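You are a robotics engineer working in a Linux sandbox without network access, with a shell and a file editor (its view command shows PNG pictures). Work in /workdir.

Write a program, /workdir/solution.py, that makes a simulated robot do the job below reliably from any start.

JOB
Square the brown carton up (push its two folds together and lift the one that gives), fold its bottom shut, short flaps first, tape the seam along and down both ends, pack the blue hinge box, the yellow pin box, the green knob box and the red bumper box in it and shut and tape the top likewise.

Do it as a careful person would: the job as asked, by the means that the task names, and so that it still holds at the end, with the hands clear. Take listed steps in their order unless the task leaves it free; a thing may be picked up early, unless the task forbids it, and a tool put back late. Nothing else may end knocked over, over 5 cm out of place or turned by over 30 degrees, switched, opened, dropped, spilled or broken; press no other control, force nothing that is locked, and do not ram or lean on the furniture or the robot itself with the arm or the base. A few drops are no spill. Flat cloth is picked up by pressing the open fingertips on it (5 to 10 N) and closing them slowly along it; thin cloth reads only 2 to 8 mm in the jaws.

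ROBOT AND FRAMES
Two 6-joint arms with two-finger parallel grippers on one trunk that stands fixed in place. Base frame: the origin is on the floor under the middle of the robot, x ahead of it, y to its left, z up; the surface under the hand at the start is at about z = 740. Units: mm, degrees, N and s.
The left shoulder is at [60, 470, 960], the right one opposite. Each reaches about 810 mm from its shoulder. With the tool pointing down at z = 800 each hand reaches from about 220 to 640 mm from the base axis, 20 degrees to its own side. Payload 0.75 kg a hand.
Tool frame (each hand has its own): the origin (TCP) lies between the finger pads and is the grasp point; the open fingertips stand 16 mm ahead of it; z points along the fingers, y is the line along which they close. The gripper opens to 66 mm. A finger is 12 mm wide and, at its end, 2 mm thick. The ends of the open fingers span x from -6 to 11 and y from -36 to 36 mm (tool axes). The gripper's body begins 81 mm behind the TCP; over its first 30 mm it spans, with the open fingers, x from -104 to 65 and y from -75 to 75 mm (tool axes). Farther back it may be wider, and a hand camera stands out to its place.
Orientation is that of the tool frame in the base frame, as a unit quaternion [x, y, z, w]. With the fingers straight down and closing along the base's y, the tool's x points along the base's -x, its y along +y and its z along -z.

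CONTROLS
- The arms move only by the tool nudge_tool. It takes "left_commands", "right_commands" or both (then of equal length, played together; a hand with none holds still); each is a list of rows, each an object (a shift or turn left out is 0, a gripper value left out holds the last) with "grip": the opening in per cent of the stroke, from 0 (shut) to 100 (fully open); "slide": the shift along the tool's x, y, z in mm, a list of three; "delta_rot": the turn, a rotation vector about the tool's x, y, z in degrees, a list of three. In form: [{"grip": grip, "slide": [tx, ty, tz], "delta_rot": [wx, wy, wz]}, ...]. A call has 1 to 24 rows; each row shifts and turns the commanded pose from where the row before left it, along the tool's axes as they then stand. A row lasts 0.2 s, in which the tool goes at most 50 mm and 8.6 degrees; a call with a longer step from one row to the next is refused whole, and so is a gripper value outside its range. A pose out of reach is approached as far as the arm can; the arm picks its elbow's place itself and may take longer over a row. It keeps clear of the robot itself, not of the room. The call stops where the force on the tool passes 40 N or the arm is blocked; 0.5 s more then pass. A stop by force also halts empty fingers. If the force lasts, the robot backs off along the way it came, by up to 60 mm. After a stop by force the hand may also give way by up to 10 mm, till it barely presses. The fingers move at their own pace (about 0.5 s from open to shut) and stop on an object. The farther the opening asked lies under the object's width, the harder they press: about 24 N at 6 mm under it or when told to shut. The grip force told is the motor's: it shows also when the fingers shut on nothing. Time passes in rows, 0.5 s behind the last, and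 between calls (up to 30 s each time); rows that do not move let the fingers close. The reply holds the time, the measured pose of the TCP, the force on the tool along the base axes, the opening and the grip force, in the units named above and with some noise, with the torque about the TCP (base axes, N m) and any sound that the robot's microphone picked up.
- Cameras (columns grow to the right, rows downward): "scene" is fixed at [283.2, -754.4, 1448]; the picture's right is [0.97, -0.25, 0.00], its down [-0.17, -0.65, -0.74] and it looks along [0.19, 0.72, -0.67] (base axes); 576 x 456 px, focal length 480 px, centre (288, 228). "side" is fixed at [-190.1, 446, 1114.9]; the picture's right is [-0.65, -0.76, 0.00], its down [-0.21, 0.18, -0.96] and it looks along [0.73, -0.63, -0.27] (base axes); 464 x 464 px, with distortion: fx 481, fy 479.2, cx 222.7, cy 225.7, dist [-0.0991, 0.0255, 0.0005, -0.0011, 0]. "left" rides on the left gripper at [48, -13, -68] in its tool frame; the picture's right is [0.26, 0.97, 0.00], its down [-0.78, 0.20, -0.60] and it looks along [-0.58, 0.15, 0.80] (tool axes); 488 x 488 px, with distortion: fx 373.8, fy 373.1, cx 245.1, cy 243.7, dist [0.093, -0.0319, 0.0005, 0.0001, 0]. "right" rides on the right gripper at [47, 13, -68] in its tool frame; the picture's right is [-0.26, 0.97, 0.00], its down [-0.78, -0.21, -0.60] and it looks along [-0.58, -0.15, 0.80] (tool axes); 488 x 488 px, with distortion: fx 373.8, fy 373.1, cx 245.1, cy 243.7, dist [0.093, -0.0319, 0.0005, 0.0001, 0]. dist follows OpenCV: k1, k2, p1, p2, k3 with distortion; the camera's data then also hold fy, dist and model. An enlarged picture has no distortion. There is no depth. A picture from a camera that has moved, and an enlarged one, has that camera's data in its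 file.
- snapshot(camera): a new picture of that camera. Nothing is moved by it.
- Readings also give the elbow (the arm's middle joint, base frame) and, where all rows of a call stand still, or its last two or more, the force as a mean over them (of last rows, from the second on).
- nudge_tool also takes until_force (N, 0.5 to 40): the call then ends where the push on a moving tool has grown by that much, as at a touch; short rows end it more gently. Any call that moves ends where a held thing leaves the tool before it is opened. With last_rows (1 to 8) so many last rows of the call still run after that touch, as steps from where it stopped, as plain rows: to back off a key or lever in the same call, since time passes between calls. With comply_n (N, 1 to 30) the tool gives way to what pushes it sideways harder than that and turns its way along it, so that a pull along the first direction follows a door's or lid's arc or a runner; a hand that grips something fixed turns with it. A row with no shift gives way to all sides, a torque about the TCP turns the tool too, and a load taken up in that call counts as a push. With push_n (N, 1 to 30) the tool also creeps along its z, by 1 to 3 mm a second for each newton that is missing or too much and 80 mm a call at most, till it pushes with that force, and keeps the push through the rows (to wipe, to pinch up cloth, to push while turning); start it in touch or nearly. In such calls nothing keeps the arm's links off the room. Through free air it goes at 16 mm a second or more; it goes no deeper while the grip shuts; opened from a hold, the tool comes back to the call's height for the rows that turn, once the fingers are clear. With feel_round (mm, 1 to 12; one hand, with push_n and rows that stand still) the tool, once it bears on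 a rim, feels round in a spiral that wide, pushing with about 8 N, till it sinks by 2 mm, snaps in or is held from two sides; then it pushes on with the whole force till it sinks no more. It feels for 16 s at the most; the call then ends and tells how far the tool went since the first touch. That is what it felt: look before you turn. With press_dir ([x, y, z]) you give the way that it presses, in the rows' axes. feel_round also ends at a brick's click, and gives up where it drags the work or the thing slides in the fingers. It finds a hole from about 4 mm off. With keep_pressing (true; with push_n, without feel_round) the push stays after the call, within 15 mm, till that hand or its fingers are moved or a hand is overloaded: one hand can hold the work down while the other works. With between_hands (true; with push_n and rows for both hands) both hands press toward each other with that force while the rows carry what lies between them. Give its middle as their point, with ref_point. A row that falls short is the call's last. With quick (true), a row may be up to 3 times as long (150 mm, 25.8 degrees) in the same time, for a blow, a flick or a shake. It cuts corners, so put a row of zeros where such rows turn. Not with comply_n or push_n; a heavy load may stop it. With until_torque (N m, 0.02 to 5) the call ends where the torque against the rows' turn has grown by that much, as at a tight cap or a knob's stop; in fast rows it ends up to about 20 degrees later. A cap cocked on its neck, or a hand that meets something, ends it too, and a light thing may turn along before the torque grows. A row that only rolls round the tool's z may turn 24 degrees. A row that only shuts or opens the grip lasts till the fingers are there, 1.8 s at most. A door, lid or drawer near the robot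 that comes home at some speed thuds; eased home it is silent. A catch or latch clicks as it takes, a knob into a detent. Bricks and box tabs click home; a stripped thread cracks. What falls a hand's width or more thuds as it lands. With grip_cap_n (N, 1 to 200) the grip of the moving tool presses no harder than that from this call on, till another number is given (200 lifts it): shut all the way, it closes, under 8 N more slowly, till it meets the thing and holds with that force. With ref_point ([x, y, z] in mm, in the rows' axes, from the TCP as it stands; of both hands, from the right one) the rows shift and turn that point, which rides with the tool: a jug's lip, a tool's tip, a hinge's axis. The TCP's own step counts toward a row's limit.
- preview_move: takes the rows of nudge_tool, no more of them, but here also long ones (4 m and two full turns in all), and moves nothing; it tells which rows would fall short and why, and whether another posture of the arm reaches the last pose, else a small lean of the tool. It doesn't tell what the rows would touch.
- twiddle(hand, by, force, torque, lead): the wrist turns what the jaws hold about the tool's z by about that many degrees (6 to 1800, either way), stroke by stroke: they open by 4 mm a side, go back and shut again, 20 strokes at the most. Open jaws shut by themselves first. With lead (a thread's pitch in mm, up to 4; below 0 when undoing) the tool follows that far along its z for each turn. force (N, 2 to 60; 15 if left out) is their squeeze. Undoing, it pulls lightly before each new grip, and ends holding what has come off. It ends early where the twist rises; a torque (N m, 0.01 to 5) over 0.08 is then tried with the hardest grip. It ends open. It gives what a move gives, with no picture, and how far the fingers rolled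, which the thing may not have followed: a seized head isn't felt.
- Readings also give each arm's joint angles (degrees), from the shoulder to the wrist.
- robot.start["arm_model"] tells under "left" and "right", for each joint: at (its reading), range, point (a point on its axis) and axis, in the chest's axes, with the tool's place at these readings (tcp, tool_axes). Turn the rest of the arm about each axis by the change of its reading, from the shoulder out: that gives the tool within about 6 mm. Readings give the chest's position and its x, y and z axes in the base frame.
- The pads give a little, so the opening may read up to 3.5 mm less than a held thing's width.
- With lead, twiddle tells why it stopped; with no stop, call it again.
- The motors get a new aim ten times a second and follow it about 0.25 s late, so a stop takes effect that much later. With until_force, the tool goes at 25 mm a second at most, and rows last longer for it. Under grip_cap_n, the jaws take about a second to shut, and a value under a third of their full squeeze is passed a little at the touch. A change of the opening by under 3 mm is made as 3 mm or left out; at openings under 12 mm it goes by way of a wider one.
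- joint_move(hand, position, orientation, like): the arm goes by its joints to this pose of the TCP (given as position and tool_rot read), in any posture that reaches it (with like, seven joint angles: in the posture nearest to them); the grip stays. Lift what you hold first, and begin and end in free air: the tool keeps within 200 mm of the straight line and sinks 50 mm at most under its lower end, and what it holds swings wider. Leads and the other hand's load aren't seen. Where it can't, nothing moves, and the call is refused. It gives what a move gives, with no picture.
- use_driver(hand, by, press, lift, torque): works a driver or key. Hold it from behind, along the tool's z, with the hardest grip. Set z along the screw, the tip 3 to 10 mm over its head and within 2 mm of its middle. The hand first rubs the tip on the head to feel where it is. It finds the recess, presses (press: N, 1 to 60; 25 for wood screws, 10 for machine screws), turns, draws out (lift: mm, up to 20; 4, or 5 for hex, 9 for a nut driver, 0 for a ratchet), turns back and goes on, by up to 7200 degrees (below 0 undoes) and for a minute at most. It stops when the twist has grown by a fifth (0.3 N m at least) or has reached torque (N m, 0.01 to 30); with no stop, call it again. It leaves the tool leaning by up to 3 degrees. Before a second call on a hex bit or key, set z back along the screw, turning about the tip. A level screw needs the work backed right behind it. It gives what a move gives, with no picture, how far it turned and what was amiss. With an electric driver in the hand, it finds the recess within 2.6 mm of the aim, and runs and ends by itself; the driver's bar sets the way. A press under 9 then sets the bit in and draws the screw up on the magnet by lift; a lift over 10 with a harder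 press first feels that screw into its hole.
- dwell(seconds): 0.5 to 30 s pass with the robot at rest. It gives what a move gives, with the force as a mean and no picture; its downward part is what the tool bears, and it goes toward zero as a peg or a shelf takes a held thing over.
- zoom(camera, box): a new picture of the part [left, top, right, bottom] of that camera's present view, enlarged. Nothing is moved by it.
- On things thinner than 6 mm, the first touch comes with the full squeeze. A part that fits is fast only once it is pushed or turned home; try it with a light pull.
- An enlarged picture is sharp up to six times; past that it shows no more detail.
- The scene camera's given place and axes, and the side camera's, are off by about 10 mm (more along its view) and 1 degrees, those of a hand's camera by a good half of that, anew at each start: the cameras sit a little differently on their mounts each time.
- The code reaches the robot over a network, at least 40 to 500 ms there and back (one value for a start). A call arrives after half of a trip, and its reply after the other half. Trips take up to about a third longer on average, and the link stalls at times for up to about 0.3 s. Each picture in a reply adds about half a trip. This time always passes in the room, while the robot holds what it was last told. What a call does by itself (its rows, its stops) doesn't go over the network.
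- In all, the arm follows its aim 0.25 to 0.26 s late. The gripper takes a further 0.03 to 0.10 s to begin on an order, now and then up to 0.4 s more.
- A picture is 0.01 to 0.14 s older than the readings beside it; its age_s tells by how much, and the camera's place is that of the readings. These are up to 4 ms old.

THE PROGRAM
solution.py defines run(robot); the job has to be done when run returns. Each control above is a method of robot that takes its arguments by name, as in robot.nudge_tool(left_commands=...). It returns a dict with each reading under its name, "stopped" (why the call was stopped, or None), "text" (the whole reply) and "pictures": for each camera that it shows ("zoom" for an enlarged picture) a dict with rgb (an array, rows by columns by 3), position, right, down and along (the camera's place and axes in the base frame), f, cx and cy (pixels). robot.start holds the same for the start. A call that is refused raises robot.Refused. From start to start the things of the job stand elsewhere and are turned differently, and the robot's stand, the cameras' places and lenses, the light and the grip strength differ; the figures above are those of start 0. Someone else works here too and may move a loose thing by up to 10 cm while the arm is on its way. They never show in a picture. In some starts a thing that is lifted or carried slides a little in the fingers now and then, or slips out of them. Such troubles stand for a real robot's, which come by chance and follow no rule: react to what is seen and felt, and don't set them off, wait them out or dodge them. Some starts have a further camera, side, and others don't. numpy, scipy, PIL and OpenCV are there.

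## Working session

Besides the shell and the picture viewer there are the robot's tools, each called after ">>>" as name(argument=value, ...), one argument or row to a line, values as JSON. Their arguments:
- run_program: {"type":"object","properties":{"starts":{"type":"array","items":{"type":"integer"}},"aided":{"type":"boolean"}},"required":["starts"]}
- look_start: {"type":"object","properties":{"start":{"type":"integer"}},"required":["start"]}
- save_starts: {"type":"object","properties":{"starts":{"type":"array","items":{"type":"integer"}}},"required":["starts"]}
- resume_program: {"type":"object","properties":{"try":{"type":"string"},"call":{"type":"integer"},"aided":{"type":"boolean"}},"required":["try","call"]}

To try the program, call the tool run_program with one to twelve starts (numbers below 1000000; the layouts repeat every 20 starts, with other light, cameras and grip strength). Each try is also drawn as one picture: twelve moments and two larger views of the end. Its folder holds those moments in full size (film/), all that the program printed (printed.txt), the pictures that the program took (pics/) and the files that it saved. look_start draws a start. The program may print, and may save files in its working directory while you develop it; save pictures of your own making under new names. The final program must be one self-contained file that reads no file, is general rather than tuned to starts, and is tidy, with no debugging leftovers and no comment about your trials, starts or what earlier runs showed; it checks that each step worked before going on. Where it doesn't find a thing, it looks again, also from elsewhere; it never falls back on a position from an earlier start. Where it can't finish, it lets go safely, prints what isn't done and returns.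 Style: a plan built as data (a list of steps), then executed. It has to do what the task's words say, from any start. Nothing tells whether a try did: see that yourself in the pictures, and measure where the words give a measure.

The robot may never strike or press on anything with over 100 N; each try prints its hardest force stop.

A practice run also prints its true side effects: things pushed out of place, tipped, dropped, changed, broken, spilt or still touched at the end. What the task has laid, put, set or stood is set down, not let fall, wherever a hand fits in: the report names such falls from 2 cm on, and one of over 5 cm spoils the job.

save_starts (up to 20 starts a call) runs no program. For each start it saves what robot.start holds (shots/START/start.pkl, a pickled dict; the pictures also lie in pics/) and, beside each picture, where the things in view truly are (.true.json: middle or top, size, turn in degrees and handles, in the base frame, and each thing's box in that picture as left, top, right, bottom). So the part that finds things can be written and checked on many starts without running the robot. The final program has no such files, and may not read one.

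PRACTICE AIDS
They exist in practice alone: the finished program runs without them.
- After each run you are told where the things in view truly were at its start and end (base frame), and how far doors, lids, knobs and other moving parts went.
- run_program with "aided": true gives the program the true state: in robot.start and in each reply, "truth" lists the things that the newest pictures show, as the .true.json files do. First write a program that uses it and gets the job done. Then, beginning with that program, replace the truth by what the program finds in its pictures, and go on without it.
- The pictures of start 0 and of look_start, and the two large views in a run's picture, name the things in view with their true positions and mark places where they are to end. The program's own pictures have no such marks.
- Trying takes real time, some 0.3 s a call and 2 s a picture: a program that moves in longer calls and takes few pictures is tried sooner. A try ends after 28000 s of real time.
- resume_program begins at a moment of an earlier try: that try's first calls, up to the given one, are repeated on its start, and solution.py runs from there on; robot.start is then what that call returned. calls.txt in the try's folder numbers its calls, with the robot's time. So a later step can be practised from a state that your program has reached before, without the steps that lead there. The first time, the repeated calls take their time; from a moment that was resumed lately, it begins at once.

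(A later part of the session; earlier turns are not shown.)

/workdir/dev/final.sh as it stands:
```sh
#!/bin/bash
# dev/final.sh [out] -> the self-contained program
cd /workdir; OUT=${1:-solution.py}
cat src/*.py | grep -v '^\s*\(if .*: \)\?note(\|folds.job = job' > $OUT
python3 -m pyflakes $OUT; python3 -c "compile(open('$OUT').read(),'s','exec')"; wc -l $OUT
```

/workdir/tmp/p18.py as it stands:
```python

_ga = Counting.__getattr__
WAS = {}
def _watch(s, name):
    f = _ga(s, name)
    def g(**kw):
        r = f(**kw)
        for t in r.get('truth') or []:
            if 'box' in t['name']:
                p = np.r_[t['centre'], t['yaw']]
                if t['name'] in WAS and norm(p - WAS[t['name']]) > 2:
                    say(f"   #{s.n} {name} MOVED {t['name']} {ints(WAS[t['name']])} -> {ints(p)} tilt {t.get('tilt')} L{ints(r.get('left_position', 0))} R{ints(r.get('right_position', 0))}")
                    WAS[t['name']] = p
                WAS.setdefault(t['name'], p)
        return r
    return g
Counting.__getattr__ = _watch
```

>>> run_program(
  starts=[941,605,19,563,16,10],
  aided=true,
)

```text
start 941: the program ran to its end; ended at 342 s after 134 calls; force stops 0; side effects: none; picture: runs/117_start941/film.png
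truly, at the start (base frame, mm): brown carton middle [467.0, -139.0, 742.0], turned -100.0 degrees; blue hinge box middle [405.0, 196.0, 769.0], turned -94.0 degrees; brown carton inside top [423.0, -131.0, 828.0], turned -100.0 degrees; yellow pin box middle [397.0, 81.0, 764.0], turned -94.0 degrees; green knob box middle [495.0, 189.0, 769.0], turned -94.0 degrees; red bumper box middle [487.0, 75.0, 761.0], turned -94.0 degrees; brown carton left bottom flap middle [384.0, -89.0, 749.0], turned to 0.0 degrees (shut 90.0, open 0.0); brown carton front bottom flap middle [375.0, -123.0, 742.0], turned to 0.0 degrees (shut 90.0, open 0.0); brown carton back bottom flap middle [346.0, -290.0, 752.0], turned to 0.0 degrees (shut 90.0, open 0.0); brown carton left wall middle [473.0, -104.0, 749.0], turned to 2.0 degrees (shut 90.0, open 0.0); brown carton back wall middle [439.0, -306.0, 752.0], turned to 178.0 degrees (shut 90.0, open 0.0); brown carton left top flap middle [562.0, -119.0, 749.0], turned to 0.0 degrees (shut 90.0, open 0.0); brown carton front top flap middle [560.0, -154.0, 742.0], turned to 0.0 degrees (shut 90.0, open 0.0); brown carton back top flap middle [531.0, -322.0, 752.0], turned to 0.0 degrees (shut 90.0, open 0.0); spares board middle [446.0, 138.0, 744.0], turned -94.0 degrees
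truly, at the end (base frame, mm): brown carton middle [292.0, -170.0, 876.0], turned -88.0 degrees; blue hinge box middle [405.0, 196.0, 769.0], turned -94.0 degrees; brown carton inside top [379.0, -167.0, 921.0], turned -88.0 degrees; yellow pin box middle [397.0, 81.0, 764.0], turned -94.0 degrees; green knob box middle [495.0, 189.0, 769.0], turned -94.0 degrees; red bumper box middle [487.0, 75.0, 761.0], turned -94.0 degrees; brown carton right bottom flap middle [383.0, -291.0, 966.0], turned to -0.0 degrees (shut 90.0, open 0.0); brown carton back bottom flap middle [466.0, -169.0, 970.0], turned to 0.0 degrees (shut 90.0, open 0.0); brown carton front bottom flap middle [292.0, -170.0, 970.0], turned to 0.1 degrees (shut 90.0, open 0.0); brown carton right wall middle [383.0, -291.0, 876.0], turned to 88.4 degrees (shut 90.0, open 0.0); brown carton back wall middle [466.0, -169.0, 876.0], turned to 91.6 degrees (shut 90.0, open 0.0); brown carton left bottom flap middle [375.0, -48.0, 966.0], turned to 0.0 degrees (shut 90.0, open 0.0); brown carton right top flap middle [383.0, -291.0, 787.0], turned to -0.0 degrees (shut 90.0, open 0.0); brown carton left wall middle [375.0, -48.0, 876.0], turned to 88.4 degrees (shut 90.0, open 0.0); brown carton back top flap middle [466.0, -169.0, 783.0], turned to 0.1 degrees (shut 90.0, open 0.0); spares board middle [446.0, 138.0, 744.0], turned -94.0 degrees
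truly, parts that move: brown carton left bottom flap turns from 90 (shut) to 0 (open) degrees: 0 at the start, 0 to 0 on the way, 0 at the end; brown carton front bottom flap turns from 90 (shut) to 0 (open) degrees: 0 at the start, 0 to 0.1 on the way, 0.1 at the end; brown carton back bottom flap turns from 90 (shut) to 0 (open) degrees: 0 at the start, 0 to 0 on the way, 0 at the end; brown carton left wall turns from 90 (shut) to 0 (open) degrees: 2 at the start, 2 to 135 on the way, 88.4 at the end; brown carton back wall turns from 90 (shut) to 0 (open) degrees: 178 at the start, 45 to 178 on the way, 91.6 at the end; brown carton left top flap turns from 90 (shut) to 0 (open) degrees: 0 at the start, 0 to 0 on the way, 0 at the end; brown carton front top flap turns from 90 (shut) to 0 (open) degrees: 0 at the start, 0 to 1.3 on the way, 1.3 at the end; brown carton back top flap turns from 90 (shut) to 0 (open) degrees: 0 at the start, 0 to 0.1 on the way, 0.1 at the end
end 134 [379, -169, 876] yaw92 k2 u[0, 0, 0, 0]

start 605: the program ran to its end; ended at 286 s after 145 calls; force stops 0; side effects: none; picture: runs/117_start605/film.png
truly, at the start (base frame, mm): brown carton middle [431.0, -179.0, 742.0], turned -107.0 degrees; blue hinge box middle [412.0, 192.0, 769.0], turned -97.0 degrees; brown carton inside top [388.0, -166.0, 828.0], turned -107.0 degrees; yellow pin box middle [397.0, 78.0, 764.0], turned -97.0 degrees; green knob box middle [502.0, 181.0, 769.0], turned -97.0 degrees; red bumper box middle [487.0, 66.0, 761.0], turned -97.0 degrees; brown carton left bottom flap middle [356.0, -119.0, 749.0], turned to 0.0 degrees (shut 90.0, open 0.0); brown carton front bottom flap middle [341.0, -151.0, 742.0], turned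 to 0.0 degrees (shut 90.0, open 0.0); brown carton left wall middle [441.0, -146.0, 749.0], turned to 2.0 degrees (shut 90.0, open 0.0); spares board middle [450.0, 132.0, 744.0], turned -97.0 degrees; brown carton back bottom flap middle [291.0, -314.0, 752.0], turned to 0.0 degrees (shut 90.0, open 0.0); brown carton back wall middle [381.0, -342.0, 752.0], turned to 178.0 degrees (shut 90.0, open 0.0); brown carton right bottom flap middle [284.0, -348.0, 745.0], turned to -0.0 degrees (shut 90.0, open 0.0); brown carton left top flap middle [527.0, -173.0, 749.0], turned to 0.0 degrees (shut 90.0, open 0.0); brown carton front top flap middle [521.0, -207.0, 742.0], turned to 0.0 degrees (shut 90.0, open 0.0); brown carton right wall middle [370.0, -375.0, 745.0], turned to 2.0 degrees (shut 90.0, open 0.0)
truly, at the end (base frame, mm): brown carton middle [301.0, -168.0, 876.0], turned -89.0 degrees; blue hinge box middle [412.0, 192.0, 769.0], turned -97.0 degrees; brown carton inside top [388.0, -166.0, 921.0], turned -89.0 degrees; yellow pin box middle [397.0, 78.0, 764.0], turned -97.0 degrees; green knob box middle [502.0, 181.0, 769.0], turned -97.0 degrees; red bumper box middle [487.0, 66.0, 761.0], turned -97.0 degrees; brown carton right bottom flap middle [390.0, -290.0, 966.0], turned to -0.0 degrees (shut 90.0, open 0.0); brown carton front bottom flap middle [301.0, -168.0, 970.0], turned to 0.2 degrees (shut 90.0, open 0.0); brown carton back bottom flap middle [475.0, -168.0, 970.0], turned to 0.0 degrees (shut 90.0, open 0.0); brown carton right wall middle [390.0, -290.0, 876.0], turned to 88.8 degrees (shut 90.0, open 0.0); brown carton left bottom flap middle [386.0, -46.0, 966.0], turned to 0.0 degrees (shut 90.0, open 0.0); brown carton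 back wall middle [475.0, -168.0, 876.0], turned to 91.2 degrees (shut 90.0, open 0.0); brown carton right top flap middle [390.0, -290.0, 787.0], turned to 0.0 degrees (shut 90.0, open 0.0); brown carton left wall middle [386.0, -46.0, 876.0], turned to 88.8 degrees (shut 90.0, open 0.0); brown carton front top flap middle [301.0, -168.0, 783.0], turned to 0.0 degrees (shut 90.0, open 0.0); brown carton back top flap middle [475.0, -168.0, 783.0], turned to 0.3 degrees (shut 90.0, open 0.0)
truly, parts that move: brown carton left bottom flap turns from 90 (shut) to 0 (open) degrees: 0 at the start, 0 to 0 on the way, 0 at the end; brown carton front bottom flap turns from 90 (shut) to 0 (open) degrees: 0 at the start, 0 to 0.2 on the way, 0.2 at the end; brown carton left wall turns from 90 (shut) to 0 (open) degrees: 2 at the start, 2 to 135 on the way, 88.8 at the end; brown carton back bottom flap turns from 90 (shut) to 0 (open) degrees: 0 at the start, 0 to 0 on the way, 0 at the end; brown carton back wall turns from 90 (shut) to 0 (open) degrees: 178 at the start, 45 to 178 on the way, 91.2 at the end; brown carton right bottom flap turns from 90 (shut) to 0 (open) degrees: -0 at the start, -0 to -0 on the way, -0 at the end; brown carton left top flap turns from 90 (shut) to 0 (open) degrees: 0 at the start, 0 to 0 on the way, -0 at the end; brown carton front top flap turns from 90 (shut) to 0 (open) degrees: 0 at the start, 0 to 0 on the way, 0 at the end
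end 145 [388, -168, 876] yaw91 k1 u[0, 0, 0, 0]

start 19: the program ran to its end; ended at 273 s after 134 calls; force stops 0; side effects: none; picture: runs/117_start19/film.png
truly, at the start (base frame, mm): brown carton middle [440.0, -150.0, 742.0], turned -90.0 degrees; blue hinge box middle [395.0, 180.0, 769.0], turned -90.0 degrees; brown carton inside top [395.0, -150.0, 828.0], turned -90.0 degrees; yellow pin box middle [395.0, 65.0, 764.0], turned -90.0 degrees; green knob box middle [485.0, 180.0, 769.0], turned -90.0 degrees; red bumper box middle [485.0, 65.0, 761.0], turned -90.0 degrees; spares board middle [440.0, 125.0, 744.0], turned -90.0 degrees; brown carton left bottom flap middle [350.0, -115.0, 749.0], turned to 0.0 degrees (shut 90.0, open 0.0); brown carton front bottom flap middle [346.0, -150.0, 742.0], turned to 0.0 degrees (shut 90.0, open 0.0); brown carton left wall middle [440.0, -115.0, 749.0], turned to 2.0 degrees (shut 90.0, open 0.0); brown carton back bottom flap middle [346.0, -320.0, 752.0], turned to 0.0 degrees (shut 90.0, open 0.0); brown carton back wall middle [440.0, -320.0, 752.0], turned to 178.0 degrees (shut 90.0, open 0.0); brown carton right bottom flap middle [350.0, -355.0, 745.0], turned to -0.0 degrees (shut 90.0, open 0.0); brown carton left top flap middle [530.0, -115.0, 749.0], turned to 0.0 degrees (shut 90.0, open 0.0); brown carton right wall middle [440.0, -355.0, 745.0], turned to 2.0 degrees (shut 90.0, open 0.0); brown carton front top flap middle [534.0, -150.0, 742.0], turned to 0.0 degrees (shut 90.0, open 0.0)
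truly, at the end (base frame, mm): brown carton middle [291.0, -170.0, 876.0], turned -88.0 degrees; blue hinge box middle [395.0, 180.0, 769.0], turned -90.0 degrees; brown carton inside top [377.0, -167.0, 921.0], turned -88.0 degrees; yellow pin box middle [395.0, 65.0, 764.0], turned -90.0 degrees; green knob box middle [485.0, 180.0, 769.0], turned -90.0 degrees; red bumper box middle [485.0, 65.0, 761.0], turned -90.0 degrees; brown carton right bottom flap middle [381.0, -292.0, 966.0], turned to -0.0 degrees (shut 90.0, open 0.0); brown carton back bottom flap middle [464.0, -171.0, 970.0], turned to 0.0 degrees (shut 90.0, open 0.0); brown carton front bottom flap middle [291.0, -170.0, 970.0], turned to 0.0 degrees (shut 90.0, open 0.0); brown carton right wall middle [381.0, -292.0, 876.0], turned to 87.8 degrees (shut 90.0, open 0.0); brown carton back wall middle [464.0, -171.0, 876.0], turned to 92.2 degrees (shut 90.0, open 0.0); brown carton left bottom flap middle [374.0, -49.0, 966.0], turned to 0.0 degrees (shut 90.0, open 0.0); brown carton right top flap middle [381.0, -292.0, 787.0], turned to -0.0 degrees (shut 90.0, open 0.0); brown carton left wall middle [374.0, -49.0, 876.0], turned to 87.8 degrees (shut 90.0, open 0.0); brown carton back top flap middle [464.0, -171.0, 783.0], turned to 0.0 degrees (shut 90.0, open 0.0); spares board middle [440.0, 125.0, 744.0], turned -90.0 degrees
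truly, parts that move: brown carton left bottom flap turns from 90 (shut) to 0 (open) degrees: 0 at the start, 0 to 0 on the way, 0 at the end; brown carton front bottom flap turns from 90 (shut) to 0 (open) degrees: 0 at the start, 0 to 0 on the way, 0 at the end; brown carton left wall turns from 90 (shut) to 0 (open) degrees: 2 at the start, 2 to 135 on the way, 87.8 at the end; brown carton back bottom flap turns from 90 (shut) to 0 (open) degrees: 0 at the start, 0 to 0 on the way, 0 at the end; brown carton back wall turns from 90 (shut) to 0 (open) degrees: 178 at the start, 45 to 178 on the way, 92.2 at the end; brown carton right bottom flap turns from 90 (shut) to 0 (open) degrees: -0 at the start, -0 to -0 on the way, -0 at the end; brown carton left top flap turns from 90 (shut) to 0 (open) degrees: 0 at the start, 0 to 0 on the way, 0 at the end; brown carton right wall turns from 90 (shut) to 0 (open) degrees: 2 at the start, 2 to 135 on the way, 87.8 at the end
end 134 [377, -170, 876] yaw92 k2 u[0, 0, 0, 0]

start 563: the program ran to its end; ended at 279 s after 132 calls; force stops 0; side effects: none; picture: runs/117_start563/film.png
truly, at the start (base frame, mm): brown carton middle [427.0, -151.0, 742.0], turned -87.0 degrees; blue hinge box middle [378.0, 180.0, 769.0], turned -83.0 degrees; brown carton inside top [382.0, -153.0, 828.0], turned -87.0 degrees; yellow pin box middle [392.0, 66.0, 764.0], turned -83.0 degrees; green knob box middle [467.0, 191.0, 769.0], turned -83.0 degrees; red bumper box middle [481.0, 76.0, 761.0], turned -83.0 degrees; brown carton front bottom flap middle [333.0, -155.0, 742.0], turned to 0.0 degrees (shut 90.0, open 0.0); brown carton left bottom flap middle [336.0, -120.0, 749.0], turned to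 0.0 degrees (shut 90.0, open 0.0); brown carton left wall middle [425.0, -116.0, 749.0], turned to 2.0 degrees (shut 90.0, open 0.0); brown carton back bottom flap middle [341.0, -325.0, 752.0], turned to 0.0 degrees (shut 90.0, open 0.0); brown carton back wall middle [435.0, -320.0, 752.0], turned to 178.0 degrees (shut 90.0, open 0.0); spares board middle [429.0, 131.0, 744.0], turned -83.0 degrees; brown carton left top flap middle [515.0, -112.0, 749.0], turned to 0.0 degrees (shut 90.0, open 0.0); brown carton front top flap middle [521.0, -146.0, 742.0], turned to 0.0 degrees (shut 90.0, open 0.0); brown carton right bottom flap middle [347.0, -360.0, 745.0], turned to -0.0 degrees (shut 90.0, open 0.0); brown carton back top flap middle [528.0, -316.0, 752.0], turned to 0.0 degrees (shut 90.0, open 0.0)
truly, at the end (base frame, mm): brown carton middle [294.0, -171.0, 876.0], turned -87.0 degrees; blue hinge box middle [378.0, 180.0, 769.0], turned -83.0 degrees; brown carton inside top [380.0, -167.0, 921.0], turned -87.0 degrees; yellow pin box middle [392.0, 66.0, 764.0], turned -83.0 degrees; green knob box middle [467.0, 191.0, 769.0], turned -83.0 degrees; red bumper box middle [481.0, 76.0, 761.0], turned -83.0 degrees; brown carton right bottom flap middle [386.0, -292.0, 966.0], turned to -0.0 degrees (shut 90.0, open 0.0); brown carton back bottom flap middle [467.0, -170.0, 970.0], turned to 0.0 degrees (shut 90.0, open 0.0); brown carton front bottom flap middle [294.0, -171.0, 970.0], turned to 0.0 degrees (shut 90.0, open 0.0); brown carton right wall middle [386.0, -292.0, 876.0], turned to 87.5 degrees (shut 90.0, open 0.0); brown carton back wall middle [467.0, -170.0, 876.0], turned to 92.5 degrees (shut 90.0, open 0.0); brown carton left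 bottom flap middle [375.0, -49.0, 966.0], turned to -0.0 degrees (shut 90.0, open 0.0); brown carton right top flap middle [386.0, -292.0, 787.0], turned to -0.0 degrees (shut 90.0, open 0.0); brown carton left wall middle [375.0, -49.0, 876.0], turned to 87.5 degrees (shut 90.0, open 0.0); brown carton back top flap middle [467.0, -170.0, 783.0], turned to 0.0 degrees (shut 90.0, open 0.0); brown carton front top flap middle [294.0, -171.0, 783.0], turned to 0.7 degrees (shut 90.0, open 0.0)
truly, parts that move: brown carton front bottom flap turns from 90 (shut) to 0 (open) degrees: 0 at the start, 0 to 0 on the way, 0 at the end; brown carton left bottom flap turns from 90 (shut) to 0 (open) degrees: 0 at the start, 0 to 0 on the way, -0 at the end; brown carton left wall turns from 90 (shut) to 0 (open) degrees: 2 at the start, 2 to 135 on the way, 87.5 at the end; brown carton back bottom flap turns from 90 (shut) to 0 (open) degrees: 0 at the start, 0 to 0 on the way, 0 at the end; brown carton back wall turns from 90 (shut) to 0 (open) degrees: 178 at the start, 45 to 178 on the way, 92.5 at the end; brown carton left top flap turns from 90 (shut) to 0 (open) degrees: 0 at the start, 0 to 0 on the way, -0 at the end; brown carton front top flap turns from 90 (shut) to 0 (open) degrees: 0 at the start, 0 to 0.7 on the way, 0.7 at the end; brown carton right bottom flap turns from 90 (shut) to 0 (open) degrees: -0 at the start, -0 to -0 on the way, -0 at the end
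end 132 [380, -170, 876] yaw93 k2 u[0, 0, 0, 0]

start 16: the program ran to its end; ended at 277 s after 133 calls; force stops 0; side effects: none; picture: runs/117_start16/film.png
truly, at the start (base frame, mm): brown carton middle [463.0, -189.0, 742.0], turned -83.0 degrees; blue hinge box middle [356.0, 166.0, 769.0], turned -69.0 degrees; brown carton inside top [418.0, -194.0, 828.0], turned -83.0 degrees; yellow pin box middle [397.0, 59.0, 764.0], turned -69.0 degrees; green knob box middle [440.0, 199.0, 769.0], turned -69.0 degrees; red bumper box middle [481.0, 92.0, 761.0], turned -69.0 degrees; spares board middle [417.0, 131.0, 744.0], turned -69.0 degrees; brown carton left bottom flap middle [369.0, -164.0, 749.0], turned to 0.0 degrees (shut 90.0, open 0.0); brown carton front bottom flap middle [369.0, -200.0, 742.0], turned to 0.0 degrees (shut 90.0, open 0.0); brown carton left wall middle [459.0, -154.0, 749.0], turned to 2.0 degrees (shut 90.0, open 0.0); brown carton back bottom flap middle [389.0, -368.0, 752.0], turned to 0.0 degrees (shut 90.0, open 0.0); brown carton left top flap middle [548.0, -144.0, 749.0], turned to 0.0 degrees (shut 90.0, open 0.0); brown carton front top flap middle [556.0, -178.0, 742.0], turned to 0.0 degrees (shut 90.0, open 0.0); brown carton back wall middle [482.0, -358.0, 752.0], turned to 178.0 degrees (shut 90.0, open 0.0); brown carton right bottom flap middle [397.0, -403.0, 745.0], turned to -0.0 degrees (shut 90.0, open 0.0); brown carton right wall middle [486.0, -393.0, 745.0], turned to 2.0 degrees (shut 90.0, open 0.0)
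truly, at the end (base frame, mm): brown carton middle [300.0, -168.0, 876.0], turned -90.0 degrees; blue hinge box middle [356.0, 166.0, 769.0], turned -69.0 degrees; brown carton inside top [387.0, -167.0, 921.0], turned -90.0 degrees; yellow pin box middle [397.0, 68.0, 764.0], turned -73.0 degrees; green knob box middle [439.0, 199.0, 769.0], turned -69.0 degrees; red bumper box middle [481.0, 92.0, 761.0], turned -69.0 degrees; brown carton right bottom flap middle [388.0, -289.0, 966.0], turned to -0.0 degrees (shut 90.0, open 0.0); brown carton back bottom flap middle [474.0, -167.0, 970.0], turned to 0.0 degrees (shut 90.0, open 0.0); brown carton front bottom flap middle [301.0, -168.0, 970.0], turned to 0.6 degrees (shut 90.0, open 0.0); brown carton right wall middle [388.0, -289.0, 876.0], turned to 89.9 degrees (shut 90.0, open 0.0); brown carton back wall middle [474.0, -167.0, 876.0], turned to 90.1 degrees (shut 90.0, open 0.0); brown carton left bottom flap middle [387.0, -45.0, 966.0], turned to -0.0 degrees (shut 90.0, open 0.0); brown carton right top flap middle [388.0, -289.0, 787.0], turned to 0.0 degrees (shut 90.0, open 0.0); brown carton left wall middle [387.0, -45.0, 876.0], turned to 89.9 degrees (shut 90.0, open 0.0); brown carton back top flap middle [474.0, -167.0, 783.0], turned to 0.0 degrees (shut 90.0, open 0.0); spares board middle [417.0, 131.0, 744.0], turned -69.0 degrees
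truly, parts that move: brown carton left bottom flap turns from 90 (shut) to 0 (open) degrees: 0 at the start, 0 to 0 on the way, -0 at the end; brown carton front bottom flap turns from 90 (shut) to 0 (open) degrees: 0 at the start, 0 to 0.6 on the way, 0.6 at the end; brown carton left wall turns from 90 (shut) to 0 (open) degrees: 2 at the start, 2 to 135 on the way, 89.9 at the end; brown carton back bottom flap turns from 90 (shut) to 0 (open) degrees: 0 at the start, 0 to 0 on the way, 0 at the end; brown carton left top flap turns from 90 (shut) to 0 (open) degrees: 0 at the start, 0 to 0 on the way, -0 at the end; brown carton front top flap turns from 90 (shut) to 0 (open) degrees: 0 at the start, 0 to 0.3 on the way, 0.3 at the end; brown carton back wall turns from 90 (shut) to 0 (open) degrees: 178 at the start, 45 to 178 on the way, 90.1 at the end; brown carton right bottom flap turns from 90 (shut) to 0 (open) degrees: -0 at the start, -0 to -0 on the way, -0 at the end
end 133 [387, -167, 876] yaw90 k0 u[0, 1, 0, 0]

start 10: the program ran to its end; ended at 303 s after 132 calls; force stops 0; side effects: none; picture: runs/117_start10/film.png
truly, at the start (base frame, mm): brown carton middle [416.0, -170.0, 742.0], turned -76.0 degrees; blue hinge box middle [395.0, 180.0, 769.0], turned -90.0 degrees; brown carton inside top [372.0, -181.0, 828.0], turned -76.0 degrees; yellow pin box middle [395.0, 65.0, 764.0], turned -90.0 degrees; green knob box middle [485.0, 180.0, 769.0], turned -90.0 degrees; red bumper box middle [485.0, 65.0, 761.0], turned -90.0 degrees; spares board middle [440.0, 125.0, 744.0], turned -90.0 degrees; brown carton left bottom flap middle [320.0, -158.0, 749.0], turned to 0.0 degrees (shut 90.0, open 0.0);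 brown carton front bottom flap middle [325.0, -193.0, 742.0], turned to 0.0 degrees (shut 90.0, open 0.0); brown carton left wall middle [407.0, -136.0, 749.0], turned to 2.0 degrees (shut 90.0, open 0.0); brown carton left top flap middle [494.0, -114.0, 749.0], turned to 0.0 degrees (shut 90.0, open 0.0); brown carton front top flap middle [507.0, -148.0, 742.0], turned to 0.0 degrees (shut 90.0, open 0.0); brown carton back bottom flap middle [366.0, -358.0, 752.0], turned to 0.0 degrees (shut 90.0, open 0.0); brown carton back wall middle [457.0, -335.0, 752.0], turned to 178.0 degrees (shut 90.0, open 0.0); brown carton right bottom flap middle [378.0, -391.0, 745.0], turned to -0.0 degrees (shut 90.0, open 0.0); brown carton right wall middle [466.0, -369.0, 745.0], turned to 2.0 degrees (shut 90.0, open 0.0)
truly, at the end (base frame, mm): brown carton middle [300.0, -169.0, 876.0], turned -88.0 degrees; blue hinge box middle [395.0, 180.0, 769.0], turned -90.0 degrees; brown carton inside top [386.0, -166.0, 921.0], turned -88.0 degrees; yellow pin box middle [395.0, 65.0, 764.0], turned -90.0 degrees; green knob box middle [485.0, 180.0, 769.0], turned -90.0 degrees; red bumper box middle [485.0, 65.0, 761.0], turned -90.0 degrees; brown carton right bottom flap middle [390.0, -291.0, 966.0], turned to -0.0 degrees (shut 90.0, open 0.0); brown carton back bottom flap middle [473.0, -169.0, 970.0], turned to 0.0 degrees (shut 90.0, open 0.0); brown carton front bottom flap middle [300.0, -169.0, 970.0], turned to 0.0 degrees (shut 90.0, open 0.0); brown carton right wall middle [391.0, -291.0, 876.0], turned to 88.1 degrees (shut 90.0, open 0.0); brown carton back wall middle [473.0, -169.0, 876.0], turned to 91.9 degrees (shut 90.0, open 0.0); brown carton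 left bottom flap middle [383.0, -47.0, 966.0], turned to -0.0 degrees (shut 90.0, open 0.0); brown carton right top flap middle [390.0, -291.0, 787.0], turned to -0.0 degrees (shut 90.0, open 0.0); brown carton left wall middle [383.0, -47.0, 876.0], turned to 88.1 degrees (shut 90.0, open 0.0); brown carton back top flap middle [473.0, -169.0, 783.0], turned to 0.2 degrees (shut 90.0, open 0.0); brown carton front top flap middle [301.0, -169.0, 783.0], turned to 1.4 degrees (shut 90.0, open 0.0)
truly, parts that move: brown carton left bottom flap turns from 90 (shut) to 0 (open) degrees: 0 at the start, 0 to 0 on the way, -0 at the end; brown carton front bottom flap turns from 90 (shut) to 0 (open) degrees: 0 at the start, 0 to 0 on the way, 0 at the end; brown carton left wall turns from 90 (shut) to 0 (open) degrees: 2 at the start, 2 to 135 on the way, 88.1 at the end; brown carton left top flap turns from 90 (shut) to 0 (open) degrees: 0 at the start, 0 to 0 on the way, -0 at the end; brown carton front top flap turns from 90 (shut) to 0 (open) degrees: 0 at the start, 0 to 1.4 on the way, 1.4 at the end; brown carton back bottom flap turns from 90 (shut) to 0 (open) degrees: 0 at the start, 0 to 0 on the way, 0 at the end; brown carton back wall turns from 90 (shut) to 0 (open) degrees: 178 at the start, 45 to 178 on the way, 91.9 at the end; brown carton right bottom flap turns from 90 (shut) to 0 (open) degrees: -0 at the start, -0 to -0 on the way, -0 at the end
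end 132 [387, -169, 876] yaw92 k2 u[0, 0, 0, 0]
```

```bash
cd /workdir; grep -H "MOVED\|slid \|peak" runs/117_*/notes.txt | cut -c10-170 | grep -v "01.ck\|03.ck"
```

```text
start10/notes.txt:#63 slid Le[1,-1,5] f[0,0,-10] w0 Re[2,-1,1] f[-1,1,-10] w0 | d[20,-1,27] r[0,10,0] k88 u[0,0,0,0]
start10/notes.txt:#76 slid Le[-3,-2,5] f[0,3,-9] w0 Re[1,0,2] f[-4,0,-6] w0 | d[6,-1,1] r[0,2,0] k88 u[0,0,0,0]
start10/notes.txt:-- 02.ck call 107 147s peak25 [391,-261,829] yaw90 k0 u[0,0,0,0]
start16/notes.txt:#64 slid Le[5,0,5] f[-1,-3,-13] w0 Re[-1,-2,1] f[-1,2,-8] w0 | d[42,-1,62] r[0,4,0] k88 u[0,0,0,0]
start16/notes.txt:#77 slid Le[0,-3,6] f[-4,6,-4] w0 Re[1,-2,1] f[-1,2,-9] w0 | d[13,-1,4] r[0,1,0] k88 u[0,0,0,0]
start16/notes.txt:   #95 nudge_tool MOVED yellow pin box [397,59,764,-69] -> [397,68,764,-73] tilt 0 L[388,-121,763] R[394,-339,942]
start16/notes.txt:-- 02.ck call 106 141s peak34 [394,-252,829] yaw90 k0 u[0,1,0,0]
start19/notes.txt:#63 slid Le[5,4,3] f[-3,-2,-6] w0 Re[-2,-2,0] f[-2,1,-4] w0 | d[-11,-1,52] r[0,-1,0] k88 u[0,0,0,0]
start19/notes.txt:#76 slid Le[1,-1,4] f[-4,4,-5] w0 Re[-1,-2,0] f[-4,1,-3] w0 | d[3,-1,11] r[0,2,0] k88 u[0,0,0,0]
start19/notes.txt:-- 02.ck call 107 135s peak31 [390,-263,829] yaw90 k1 u[0,0,0,0]
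start563/notes.txt:#63 slid Le[4,2,3] f[-1,-3,-11] w0 Re[0,-1,1] f[-4,0,-3] w0 | d[6,-1,40] r[0,1,0] k88 u[0,0,0,0]
start563/notes.txt:#76 slid Le[5,0,4] f[-4,2,-3] w0 Re[0,-1,0] f[-2,1,-7] w0 | d[5,-1,6] r[0,1,0] k88 u[0,0,0,0]
start563/notes.txt:-- 02.ck call 105 136s peak37 [389,-256,829] yaw90 k0 u[0,0,0,0]
start605/notes.txt:#61 slid Re[1,-1,2] f[-3,1,-5] w0 | d[20,-1,14] r[0,0,0] k88 u[0,0,0,0]
start605/notes.txt:#77 slid Le[1,-1,5] f[0,-3,-14] w0 Re[0,4,1] f[4,-1,-11] w0 | d[13,-1,3] r[0,-18,0] k88 u[0,0,0,0]
start605/notes.txt:#90 slid Le[1,0,4] f[0,-4,-10] w0 Re[-1,3,1] f[0,-3,-8] w0 | d[-7,-1,-4] r[0,0,0] k88 u[0,0,0,0]
start605/notes.txt:-- 02.ck call 121 162s peak29 [392,-264,829] yaw89 k1 u[0,0,0,0]
start941/notes.txt:#63 slid Le[8,4,3] f[-1,-6,-13] w0 Re[-2,-1,0] f[-2,0,-4] w0 | d[-17,-1,60] r[0,-11,0] k88 u[0,0,0,0]
start941/notes.txt:#76 slid Le[7,2,3] f[-5,2,-4] w0 Re[-2,-1,0] f[-2,0,-4] w0 | d[1,-1,9] r[0,1,0] k88 u[0,0,0,0]
start941/notes.txt:-- 02.ck call 107 158s peak31 [390,-258,829] yaw89 k0 u[0,0,0,0]
```

```bash
cd /workdir && dev/final.sh 2>&1 | tail -1; python3 dev/unused.py solution.py; grep -n "open(\|truth\|note(" solution.py; awk 'length>120' solution.py | wc -l; cp solution.py final_v4.py; diff final_v3.py final_v4.py
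```

```text
2510 solution.py
unused def run 2502
0
525c525
<     def ease(self, hand, poses, but=()):
---
>     def ease(self, hand, poses, but=(), spare=0.0):
527c527
<         return max(room if q is None else min(room, self.clearance(hand, q, but)[0])
---
>         return max(room if q is None else min(room, self.clearance(hand, q, but)[0] - spare)
1019a1020,1024
>     def gap(self, other):
>         """How far another box keeps from this one's sides; below 0 if they overlap."""
>         points = self.pose.inv()(on_lines(other.lines(), np.linspace(0, 1, 9)[None]))
>         return (np.abs(points) - self.size / 2)[..., :2].max(-1).min()
> 
1493c1498
<     def ease(tip):
---
>     def ease(tip):   # the left hand's body passes over the boxes
1495c1500
<         return min(15, *[rig.ease("left", poses, but=("carton", "table")) for poses in (way, way[1:], way[-2::-1])])
---
>         return min(15, *[rig.ease("left", way[i:], ("carton", "table"), spare=20) for i in range(len(way))])
2280c2285
< RELAYS = [vec(x, y, 0) for y in (-48, -62, -34) for x in (222, 210)]   # beside the carton's left end
---
> RELAYS = [vec(x, y, 0) for y in (-55, -66, -44, -77, -33) for x in (222, 210)]   # beside the carton's left end
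2296c2301
<     """To the spot that both hands reach best."""
---
>     """To a spot that both hands reach well, about midway between the table's edge and the boxes' board."""
2303c2308
<         ways.append((min(ease, 15), grasp, way))
---
>         ways.append((min(ease, 12) - abs(spot.p[0] - 298) / 4, grasp, way))
2355a2361,2379
> def look_at_boxes(job):
>     """See if they have been moved since they were found; one that does not show is sought when its turn comes."""
>     spot = at_level(np.mean([job.carton.pose(RELAYS[0]), *[box.pose.p for box in job.boxes.values()]], 0), TABLE)
>     picture = look_at(job.rig, "left", spot + CORNERS * (160, 160, 0), [])
>     for box in job.boxes.values() if picture else ():
>         recognise(picture, box, spot)
>     job.rig.park("left")
> 
> 
> def clear_relay(job, box):
>     """A box that lies where this one is to be handed over has to be packed before it."""
>     (grasp, way), there, middle = way_to_relay(job, box), copy(box), job.carton.pose(RELAYS[0])
>     there.pose = way[-1] @ grasp.inv()
>     for other in job.boxes.values():
>         nearer = norm(other.pose.p - middle) < norm(box.pose.p - middle)
>         if nearer and other.name in job.rig.blocks and there.gap(other) < 15:
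>             pack_box(job, other.name)
> 
> 
2361a2386
>         clear_relay(job, box)
2436c2461
<     [("bring the carton into place", drag, PACKING_PLACE)],
---
>     [("bring the carton into place", drag, PACKING_PLACE), ("look at the boxes", look_at_boxes)],
```

>>> run_program(
  starts=[1061,1085,1067,1088,1109,1130,1151,1172,1193,1214,1235,1256],
)

```text
start 1061: the program ran to its end; ended at 1403 s after 723 calls; force stops 0; side effects: none; picture: runs/118_start1061/film.png
truly, at the start (base frame, mm): brown carton middle [467.0, -138.0, 742.0], turned -100.0 degrees; blue hinge box middle [405.0, 196.0, 769.0], turned -94.0 degrees; brown carton inside top [423.0, -131.0, 828.0], turned -100.0 degrees; yellow pin box middle [397.0, 81.0, 764.0], turned -94.0 degrees; green knob box middle [494.0, 190.0, 769.0], turned -94.0 degrees; red bumper box middle [487.0, 75.0, 761.0], turned -94.0 degrees; brown carton front bottom flap middle [375.0, -123.0, 742.0], turned to 0.0 degrees (shut 90.0, open 0.0); brown carton left bottom flap middle [384.0, -89.0, 749.0], turned to 0.0 degrees (shut 90.0, open 0.0); brown carton back bottom flap middle [346.0, -290.0, 752.0], turned to 0.0 degrees (shut 90.0, open 0.0); brown carton left wall middle [473.0, -104.0, 749.0], turned to 2.0 degrees (shut 90.0, open 0.0); brown carton right bottom flap middle [344.0, -325.0, 745.0], turned to -0.0 degrees (shut 90.0, open 0.0); brown carton back wall middle [439.0, -306.0, 752.0], turned to 178.0 degrees (shut 90.0, open 0.0); spares board middle [446.0, 138.0, 744.0], turned -94.0 degrees; brown carton right wall middle [433.0, -341.0, 745.0], turned to 2.0 degrees (shut 90.0, open 0.0); brown carton left top flap middle [562.0, -119.0, 749.0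], turned to 0.0 degrees (shut 90.0, open 0.0); brown carton front top flap middle [560.0, -154.0, 742.0], turned to 0.0 degrees (shut 90.0, open 0.0)
truly, at the end (base frame, mm): brown carton middle [453.0, -145.0, 792.0], turned -50.0 degrees; blue hinge box middle [395.0, -163.0, 766.0], turned -49.0 degrees; brown carton inside top [386.0, -201.0, 748.0], turned -50.0 degrees; yellow pin box middle [399.0, -276.0, 762.0], turned -47.0 degrees; green knob box middle [349.0, -208.0, 766.0], turned -49.0 degrees; red bumper box middle [449.0, -228.0, 760.0], turned -50.0 degrees; red tape gun middle [492.0, -542.0, 769.0], turned 5.0 degrees; brown carton right wall middle [466.0, -296.0, 792.0], turned to 88.5 degrees (shut 90.0, open 0.0); spares board middle [446.0, 138.0, 744.0], turned -94.0 degrees; brown carton right top flap middle [437.0, -263.0, 839.0], turned to 90.0 degrees (shut 90.0, open 0.0)
truly, parts that move: brown carton front bottom flap turns from 90 (shut) to 0 (open) degrees: 0 at the start, -0.6 to 90.3 on the way, 90 at the end; brown carton left bottom flap turns from 90 (shut) to 0 (open) degrees: 0 at the start, 0 to 126.3 on the way, 89.7 at the end; brown carton back bottom flap turns from 90 (shut) to 0 (open) degrees: 0 at the start, -1.3 to 90.3 on the way, 90 at the end; brown carton left wall turns from 90 (shut) to 0 (open) degrees: 2 at the start, 2 to 135 on the way, 88.5 at the end; brown carton right bottom flap turns from 90 (shut) to 0 (open) degrees: -0 at the start, -0 to 132.7 on the way, 89.7 at the end; brown carton back wall turns from 90 (shut) to 0 (open) degrees: 178 at the start, 45 to 178 on the way, 91.5 at the end; brown carton right wall turns from 90 (shut) to 0 (open) degrees: 2 at the start, 2 to 135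 on the way, 88.5 at the end; brown carton left top flap turns from 90 (shut) to 0 (open) degrees: 0 at the start, 0 to 125.1 on the way, 90 at the end
Done: the carton is packed and taped at both ends.

start 1085: the program ran to its end; ended at 1287 s after 731 calls; force stops 1, the hardest at 40 N; side effects: none; picture: runs/118_start1085/film.png
truly, at the start (base frame, mm): brown carton middle [431.0, -179.0, 742.0], turned -107.0 degrees; blue hinge box middle [412.0, 192.0, 769.0], turned -97.0 degrees; brown carton inside top [388.0, -166.0, 828.0], turned -107.0 degrees; yellow pin box middle [397.0, 78.0, 764.0], turned -97.0 degrees; green knob box middle [502.0, 181.0, 769.0], turned -97.0 degrees; red bumper box middle [487.0, 66.0, 761.0], turned -97.0 degrees; brown carton left bottom flap middle [356.0, -119.0, 749.0], turned to 0.0 degrees (shut 90.0, open 0.0); brown carton front bottom flap middle [341.0, -151.0, 742.0], turned to 0.0 degrees (shut 90.0, open 0.0); spares board middle [450.0, 132.0, 744.0], turned -97.0 degrees; brown carton left wall middle [441.0, -146.0, 749.0], turned to 2.0 degrees (shut 90.0, open 0.0); brown carton back bottom flap middle [291.0, -314.0, 752.0], turned to 0.0 degrees (shut 90.0, open 0.0); brown carton back wall middle [381.0, -342.0, 752.0], turned to 178.0 degrees (shut 90.0, open 0.0); brown carton right bottom flap middle [284.0, -348.0, 745.0], turned to -0.0 degrees (shut 90.0, open 0.0); brown carton left top flap middle [527.0, -173.0, 749.0], turned to 0.0 degrees (shut 90.0, open 0.0); brown carton front top flap middle [521.0, -207.0, 742.0], turned to 0.0 degrees (shut 90.0, open 0.0); brown carton right wall middle [370.0, -375.0, 745.0], turned to 2.0 degrees (shut 90.0, open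 0.0)
truly, at the end (base frame, mm): brown carton middle [466.0, -153.0, 792.0], turned -50.0 degrees; blue hinge box middle [412.0, -171.0, 766.0], turned -49.0 degrees; brown carton inside top [400.0, -209.0, 748.0], turned -50.0 degrees; yellow pin box middle [414.0, -283.0, 762.0], turned -47.0 degrees; green knob box middle [359.0, -215.0, 766.0], turned -49.0 degrees; red bumper box middle [471.0, -241.0, 760.0], turned -50.0 degrees; red tape gun middle [480.0, -564.0, 769.0], turned 0.0 degrees; brown carton right top flap middle [452.0, -273.0, 839.0], turned to 90.0 degrees (shut 90.0, open 0.0); brown carton right wall middle [481.0, -305.0, 792.0], turned to 87.8 degrees (shut 90.0, open 0.0); brown carton back top flap middle [371.0, -243.0, 843.0], turned to 90.2 degrees (shut 90.0, open 0.0); brown carton right bottom flap middle [452.0, -273.0, 745.0], turned to 89.7 degrees (shut 90.0, open 0.0); brown carton front top flap middle [433.0, -181.0, 843.0], turned to 90.3 degrees (shut 90.0, open 0.0); brown carton back wall middle [338.0, -271.0, 792.0], turned to 92.2 degrees (shut 90.0, open 0.0); carton leaflet middle [728.0, -196.0, 873.0], turned -86.0 degrees; brown carton back bottom flap middle [371.0, -243.0, 742.0], turned to 90.0 degrees (shut 90.0, open 0.0); spares board middle [450.0, 132.0, 744.0], turned -97.0 degrees
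truly, parts that move: brown carton left bottom flap turns from 90 (shut) to 0 (open) degrees: 0 at the start, 0 to 129.9 on the way, 89.7 at the end; brown carton front bottom flap turns from 90 (shut) to 0 (open) degrees: 0 at the start, -0.5 to 90.3 on the way, 90 at the end; brown carton left wall turns from 90 (shut) to 0 (open) degrees: 2 at the start, 2 to 135 on the way, 87.8 at the end; brown carton back bottom flap turns from 90 (shut) to 0 (open) degrees: 0 at the start, -0.7 to 90.4 on the way, 90 at the end; brown carton back wall turns from 90 (shut) to 0 (open) degrees: 178 at the start, 45 to 178 on the way, 92.2 at the end; brown carton right bottom flap turns from 90 (shut) to 0 (open) degrees: -0 at the start, -0.3 to 132.3 on the way, 89.7 at the end; brown carton left top flap turns from 90 (shut) to 0 (open) degrees: 0 at the start, -1.3 to 125.1 on the way, 90 at the end; brown carton front top flap turns from 90 (shut) to 0 (open) degrees: 0 at the start, -6 to 90.3 on the way, 90.3 at the end
Could not square the carton up: stopped in row 19 (left hand): the force on the tool passed its limit at 40 N (the readings are from after the stop); the commanded pose is now the measured one.
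Done: the carton is packed and taped at both ends.

start 1067: the program ran to its end; ended at 1242 s after 716 calls; force stops 0; side effects: none; picture: runs/118_start1067/film.png
truly, at the start (base frame, mm): brown carton middle [435.0, -149.0, 742.0], turned -89.0 degrees; blue hinge box middle [399.0, 187.0, 769.0], turned -92.0 degrees; brown carton inside top [391.0, -150.0, 828.0], turned -89.0 degrees; yellow pin box middle [395.0, 73.0, 764.0], turned -92.0 degrees; green knob box middle [489.0, 184.0, 769.0], turned -92.0 degrees; red bumper box middle [485.0, 69.0, 761.0], turned -92.0 degrees; brown carton left bottom flap middle [345.0, -115.0, 749.0], turned to 0.0 degrees (shut 90.0, open 0.0); brown carton front bottom flap middle [342.0, -150.0, 742.0], turned to 0.0 degrees (shut 90.0, open 0.0); brown carton left wall middle [435.0, -114.0, 749.0], turned to 2.0 degrees (shut 90.0, open 0.0); brown carton back bottom flap middle [344.0, -320.0, 752.0], turned to 0.0 degrees (shut 90.0, open 0.0); brown carton back wall middle [437.0, -319.0, 752.0], turned to 178.0 degrees (shut 90.0, open 0.0); spares board middle [442.0, 131.0, 744.0], turned -92.0 degrees; brown carton right bottom flap middle [348.0, -355.0, 745.0], turned to -0.0 degrees (shut 90.0, open 0.0); brown carton left top flap middle [525.0, -113.0, 749.0], turned to 0.0 degrees (shut 90.0, open 0.0); brown carton front top flap middle [529.0, -148.0, 742.0], turned to 0.0 degrees (shut 90.0, open 0.0); brown carton right wall middle [438.0, -354.0, 745.0], turned to 2.0 degrees (shut 90.0, open 0.0)
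truly, at the end (base frame, mm): brown carton middle [456.0, -152.0, 792.0], turned -51.0 degrees; blue hinge box middle [401.0, -166.0, 766.0], turned -49.0 degrees; brown carton inside top [389.0, -207.0, 748.0], turned -51.0 degrees; yellow pin box middle [401.0, -275.0, 762.0], turned -48.0 degrees; green knob box middle [354.0, -211.0, 766.0], turned -52.0 degrees; red bumper box middle [454.0, -233.0, 760.0], turned -52.0 degrees; red tape gun middle [479.0, -557.0, 769.0], turned 1.0 degrees; brown carton right top flap middle [439.0, -270.0, 839.0], turned to 90.0 degrees (shut 90.0, open 0.0); brown carton right wall middle [467.0, -302.0, 792.0], turned to 88.6 degrees (shut 90.0, open 0.0); brown carton back top flap middle [357.0, -238.0, 843.0], turned to 90.2 degrees (shut 90.0, open 0.0); carton leaflet middle [727.0, -260.0, 873.0], turned -85.0 degrees; brown carton right bottom flap middle [439.0, -270.0, 745.0], turned to 89.7 degrees (shut 90.0, open 0.0); brown carton front top flap middle [422.0, -179.0, 843.0], turned to 90.3 degrees (shut 90.0, open 0.0); brown carton back wall middle [324.0, -265.0, 792.0], turned to 91.4 degrees (shut 90.0, open 0.0); brown carton back bottom flap middle [357.0, -238.0, 742.0], turned to 90.0 degrees (shut 90.0, open 0.0); brown carton left top flap middle [340.0, -147.0, 839.0], turned to 90.0 degrees (shut 90.0, open 0.0)
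truly, parts that move: brown carton left bottom flap turns from 90 (shut) to 0 (open) degrees: 0 at the start, 0 to 131.8 on the way, 89.7 at the end; brown carton front bottom flap turns from 90 (shut) to 0 (open) degrees: 0 at the start, -0.9 to 90.3 on the way, 90 at the end; brown carton left wall turns from 90 (shut) to 0 (open) degrees: 2 at the start, 2 to 135 on the way, 88.6 at the end; brown carton back bottom flap turns from 90 (shut) to 0 (open) degrees: 0 at the start, -1.2 to 90.3 on the way, 90 at the end; brown carton back wall turns from 90 (shut) to 0 (open) degrees: 178 at the start, 45 to 178 on the way, 91.4 at the end; brown carton right bottom flap turns from 90 (shut) to 0 (open) degrees: -0 at the start, -0 to 132.9 on the way, 89.7 at the end; brown carton left top flap turns from 90 (shut) to 0 (open) degrees: 0 at the start, -1.4 to 125.2 on the way, 90 at the end; brown carton front top flap turns from 90 (shut) to 0 (open) degrees: 0 at the start, -2.3 to 90.3 on the way, 90.3 at the end
Could not pack the blue hinge box: stopped in row 5 (right hand): the held thing left the tool; the commanded pose is now the measured one.
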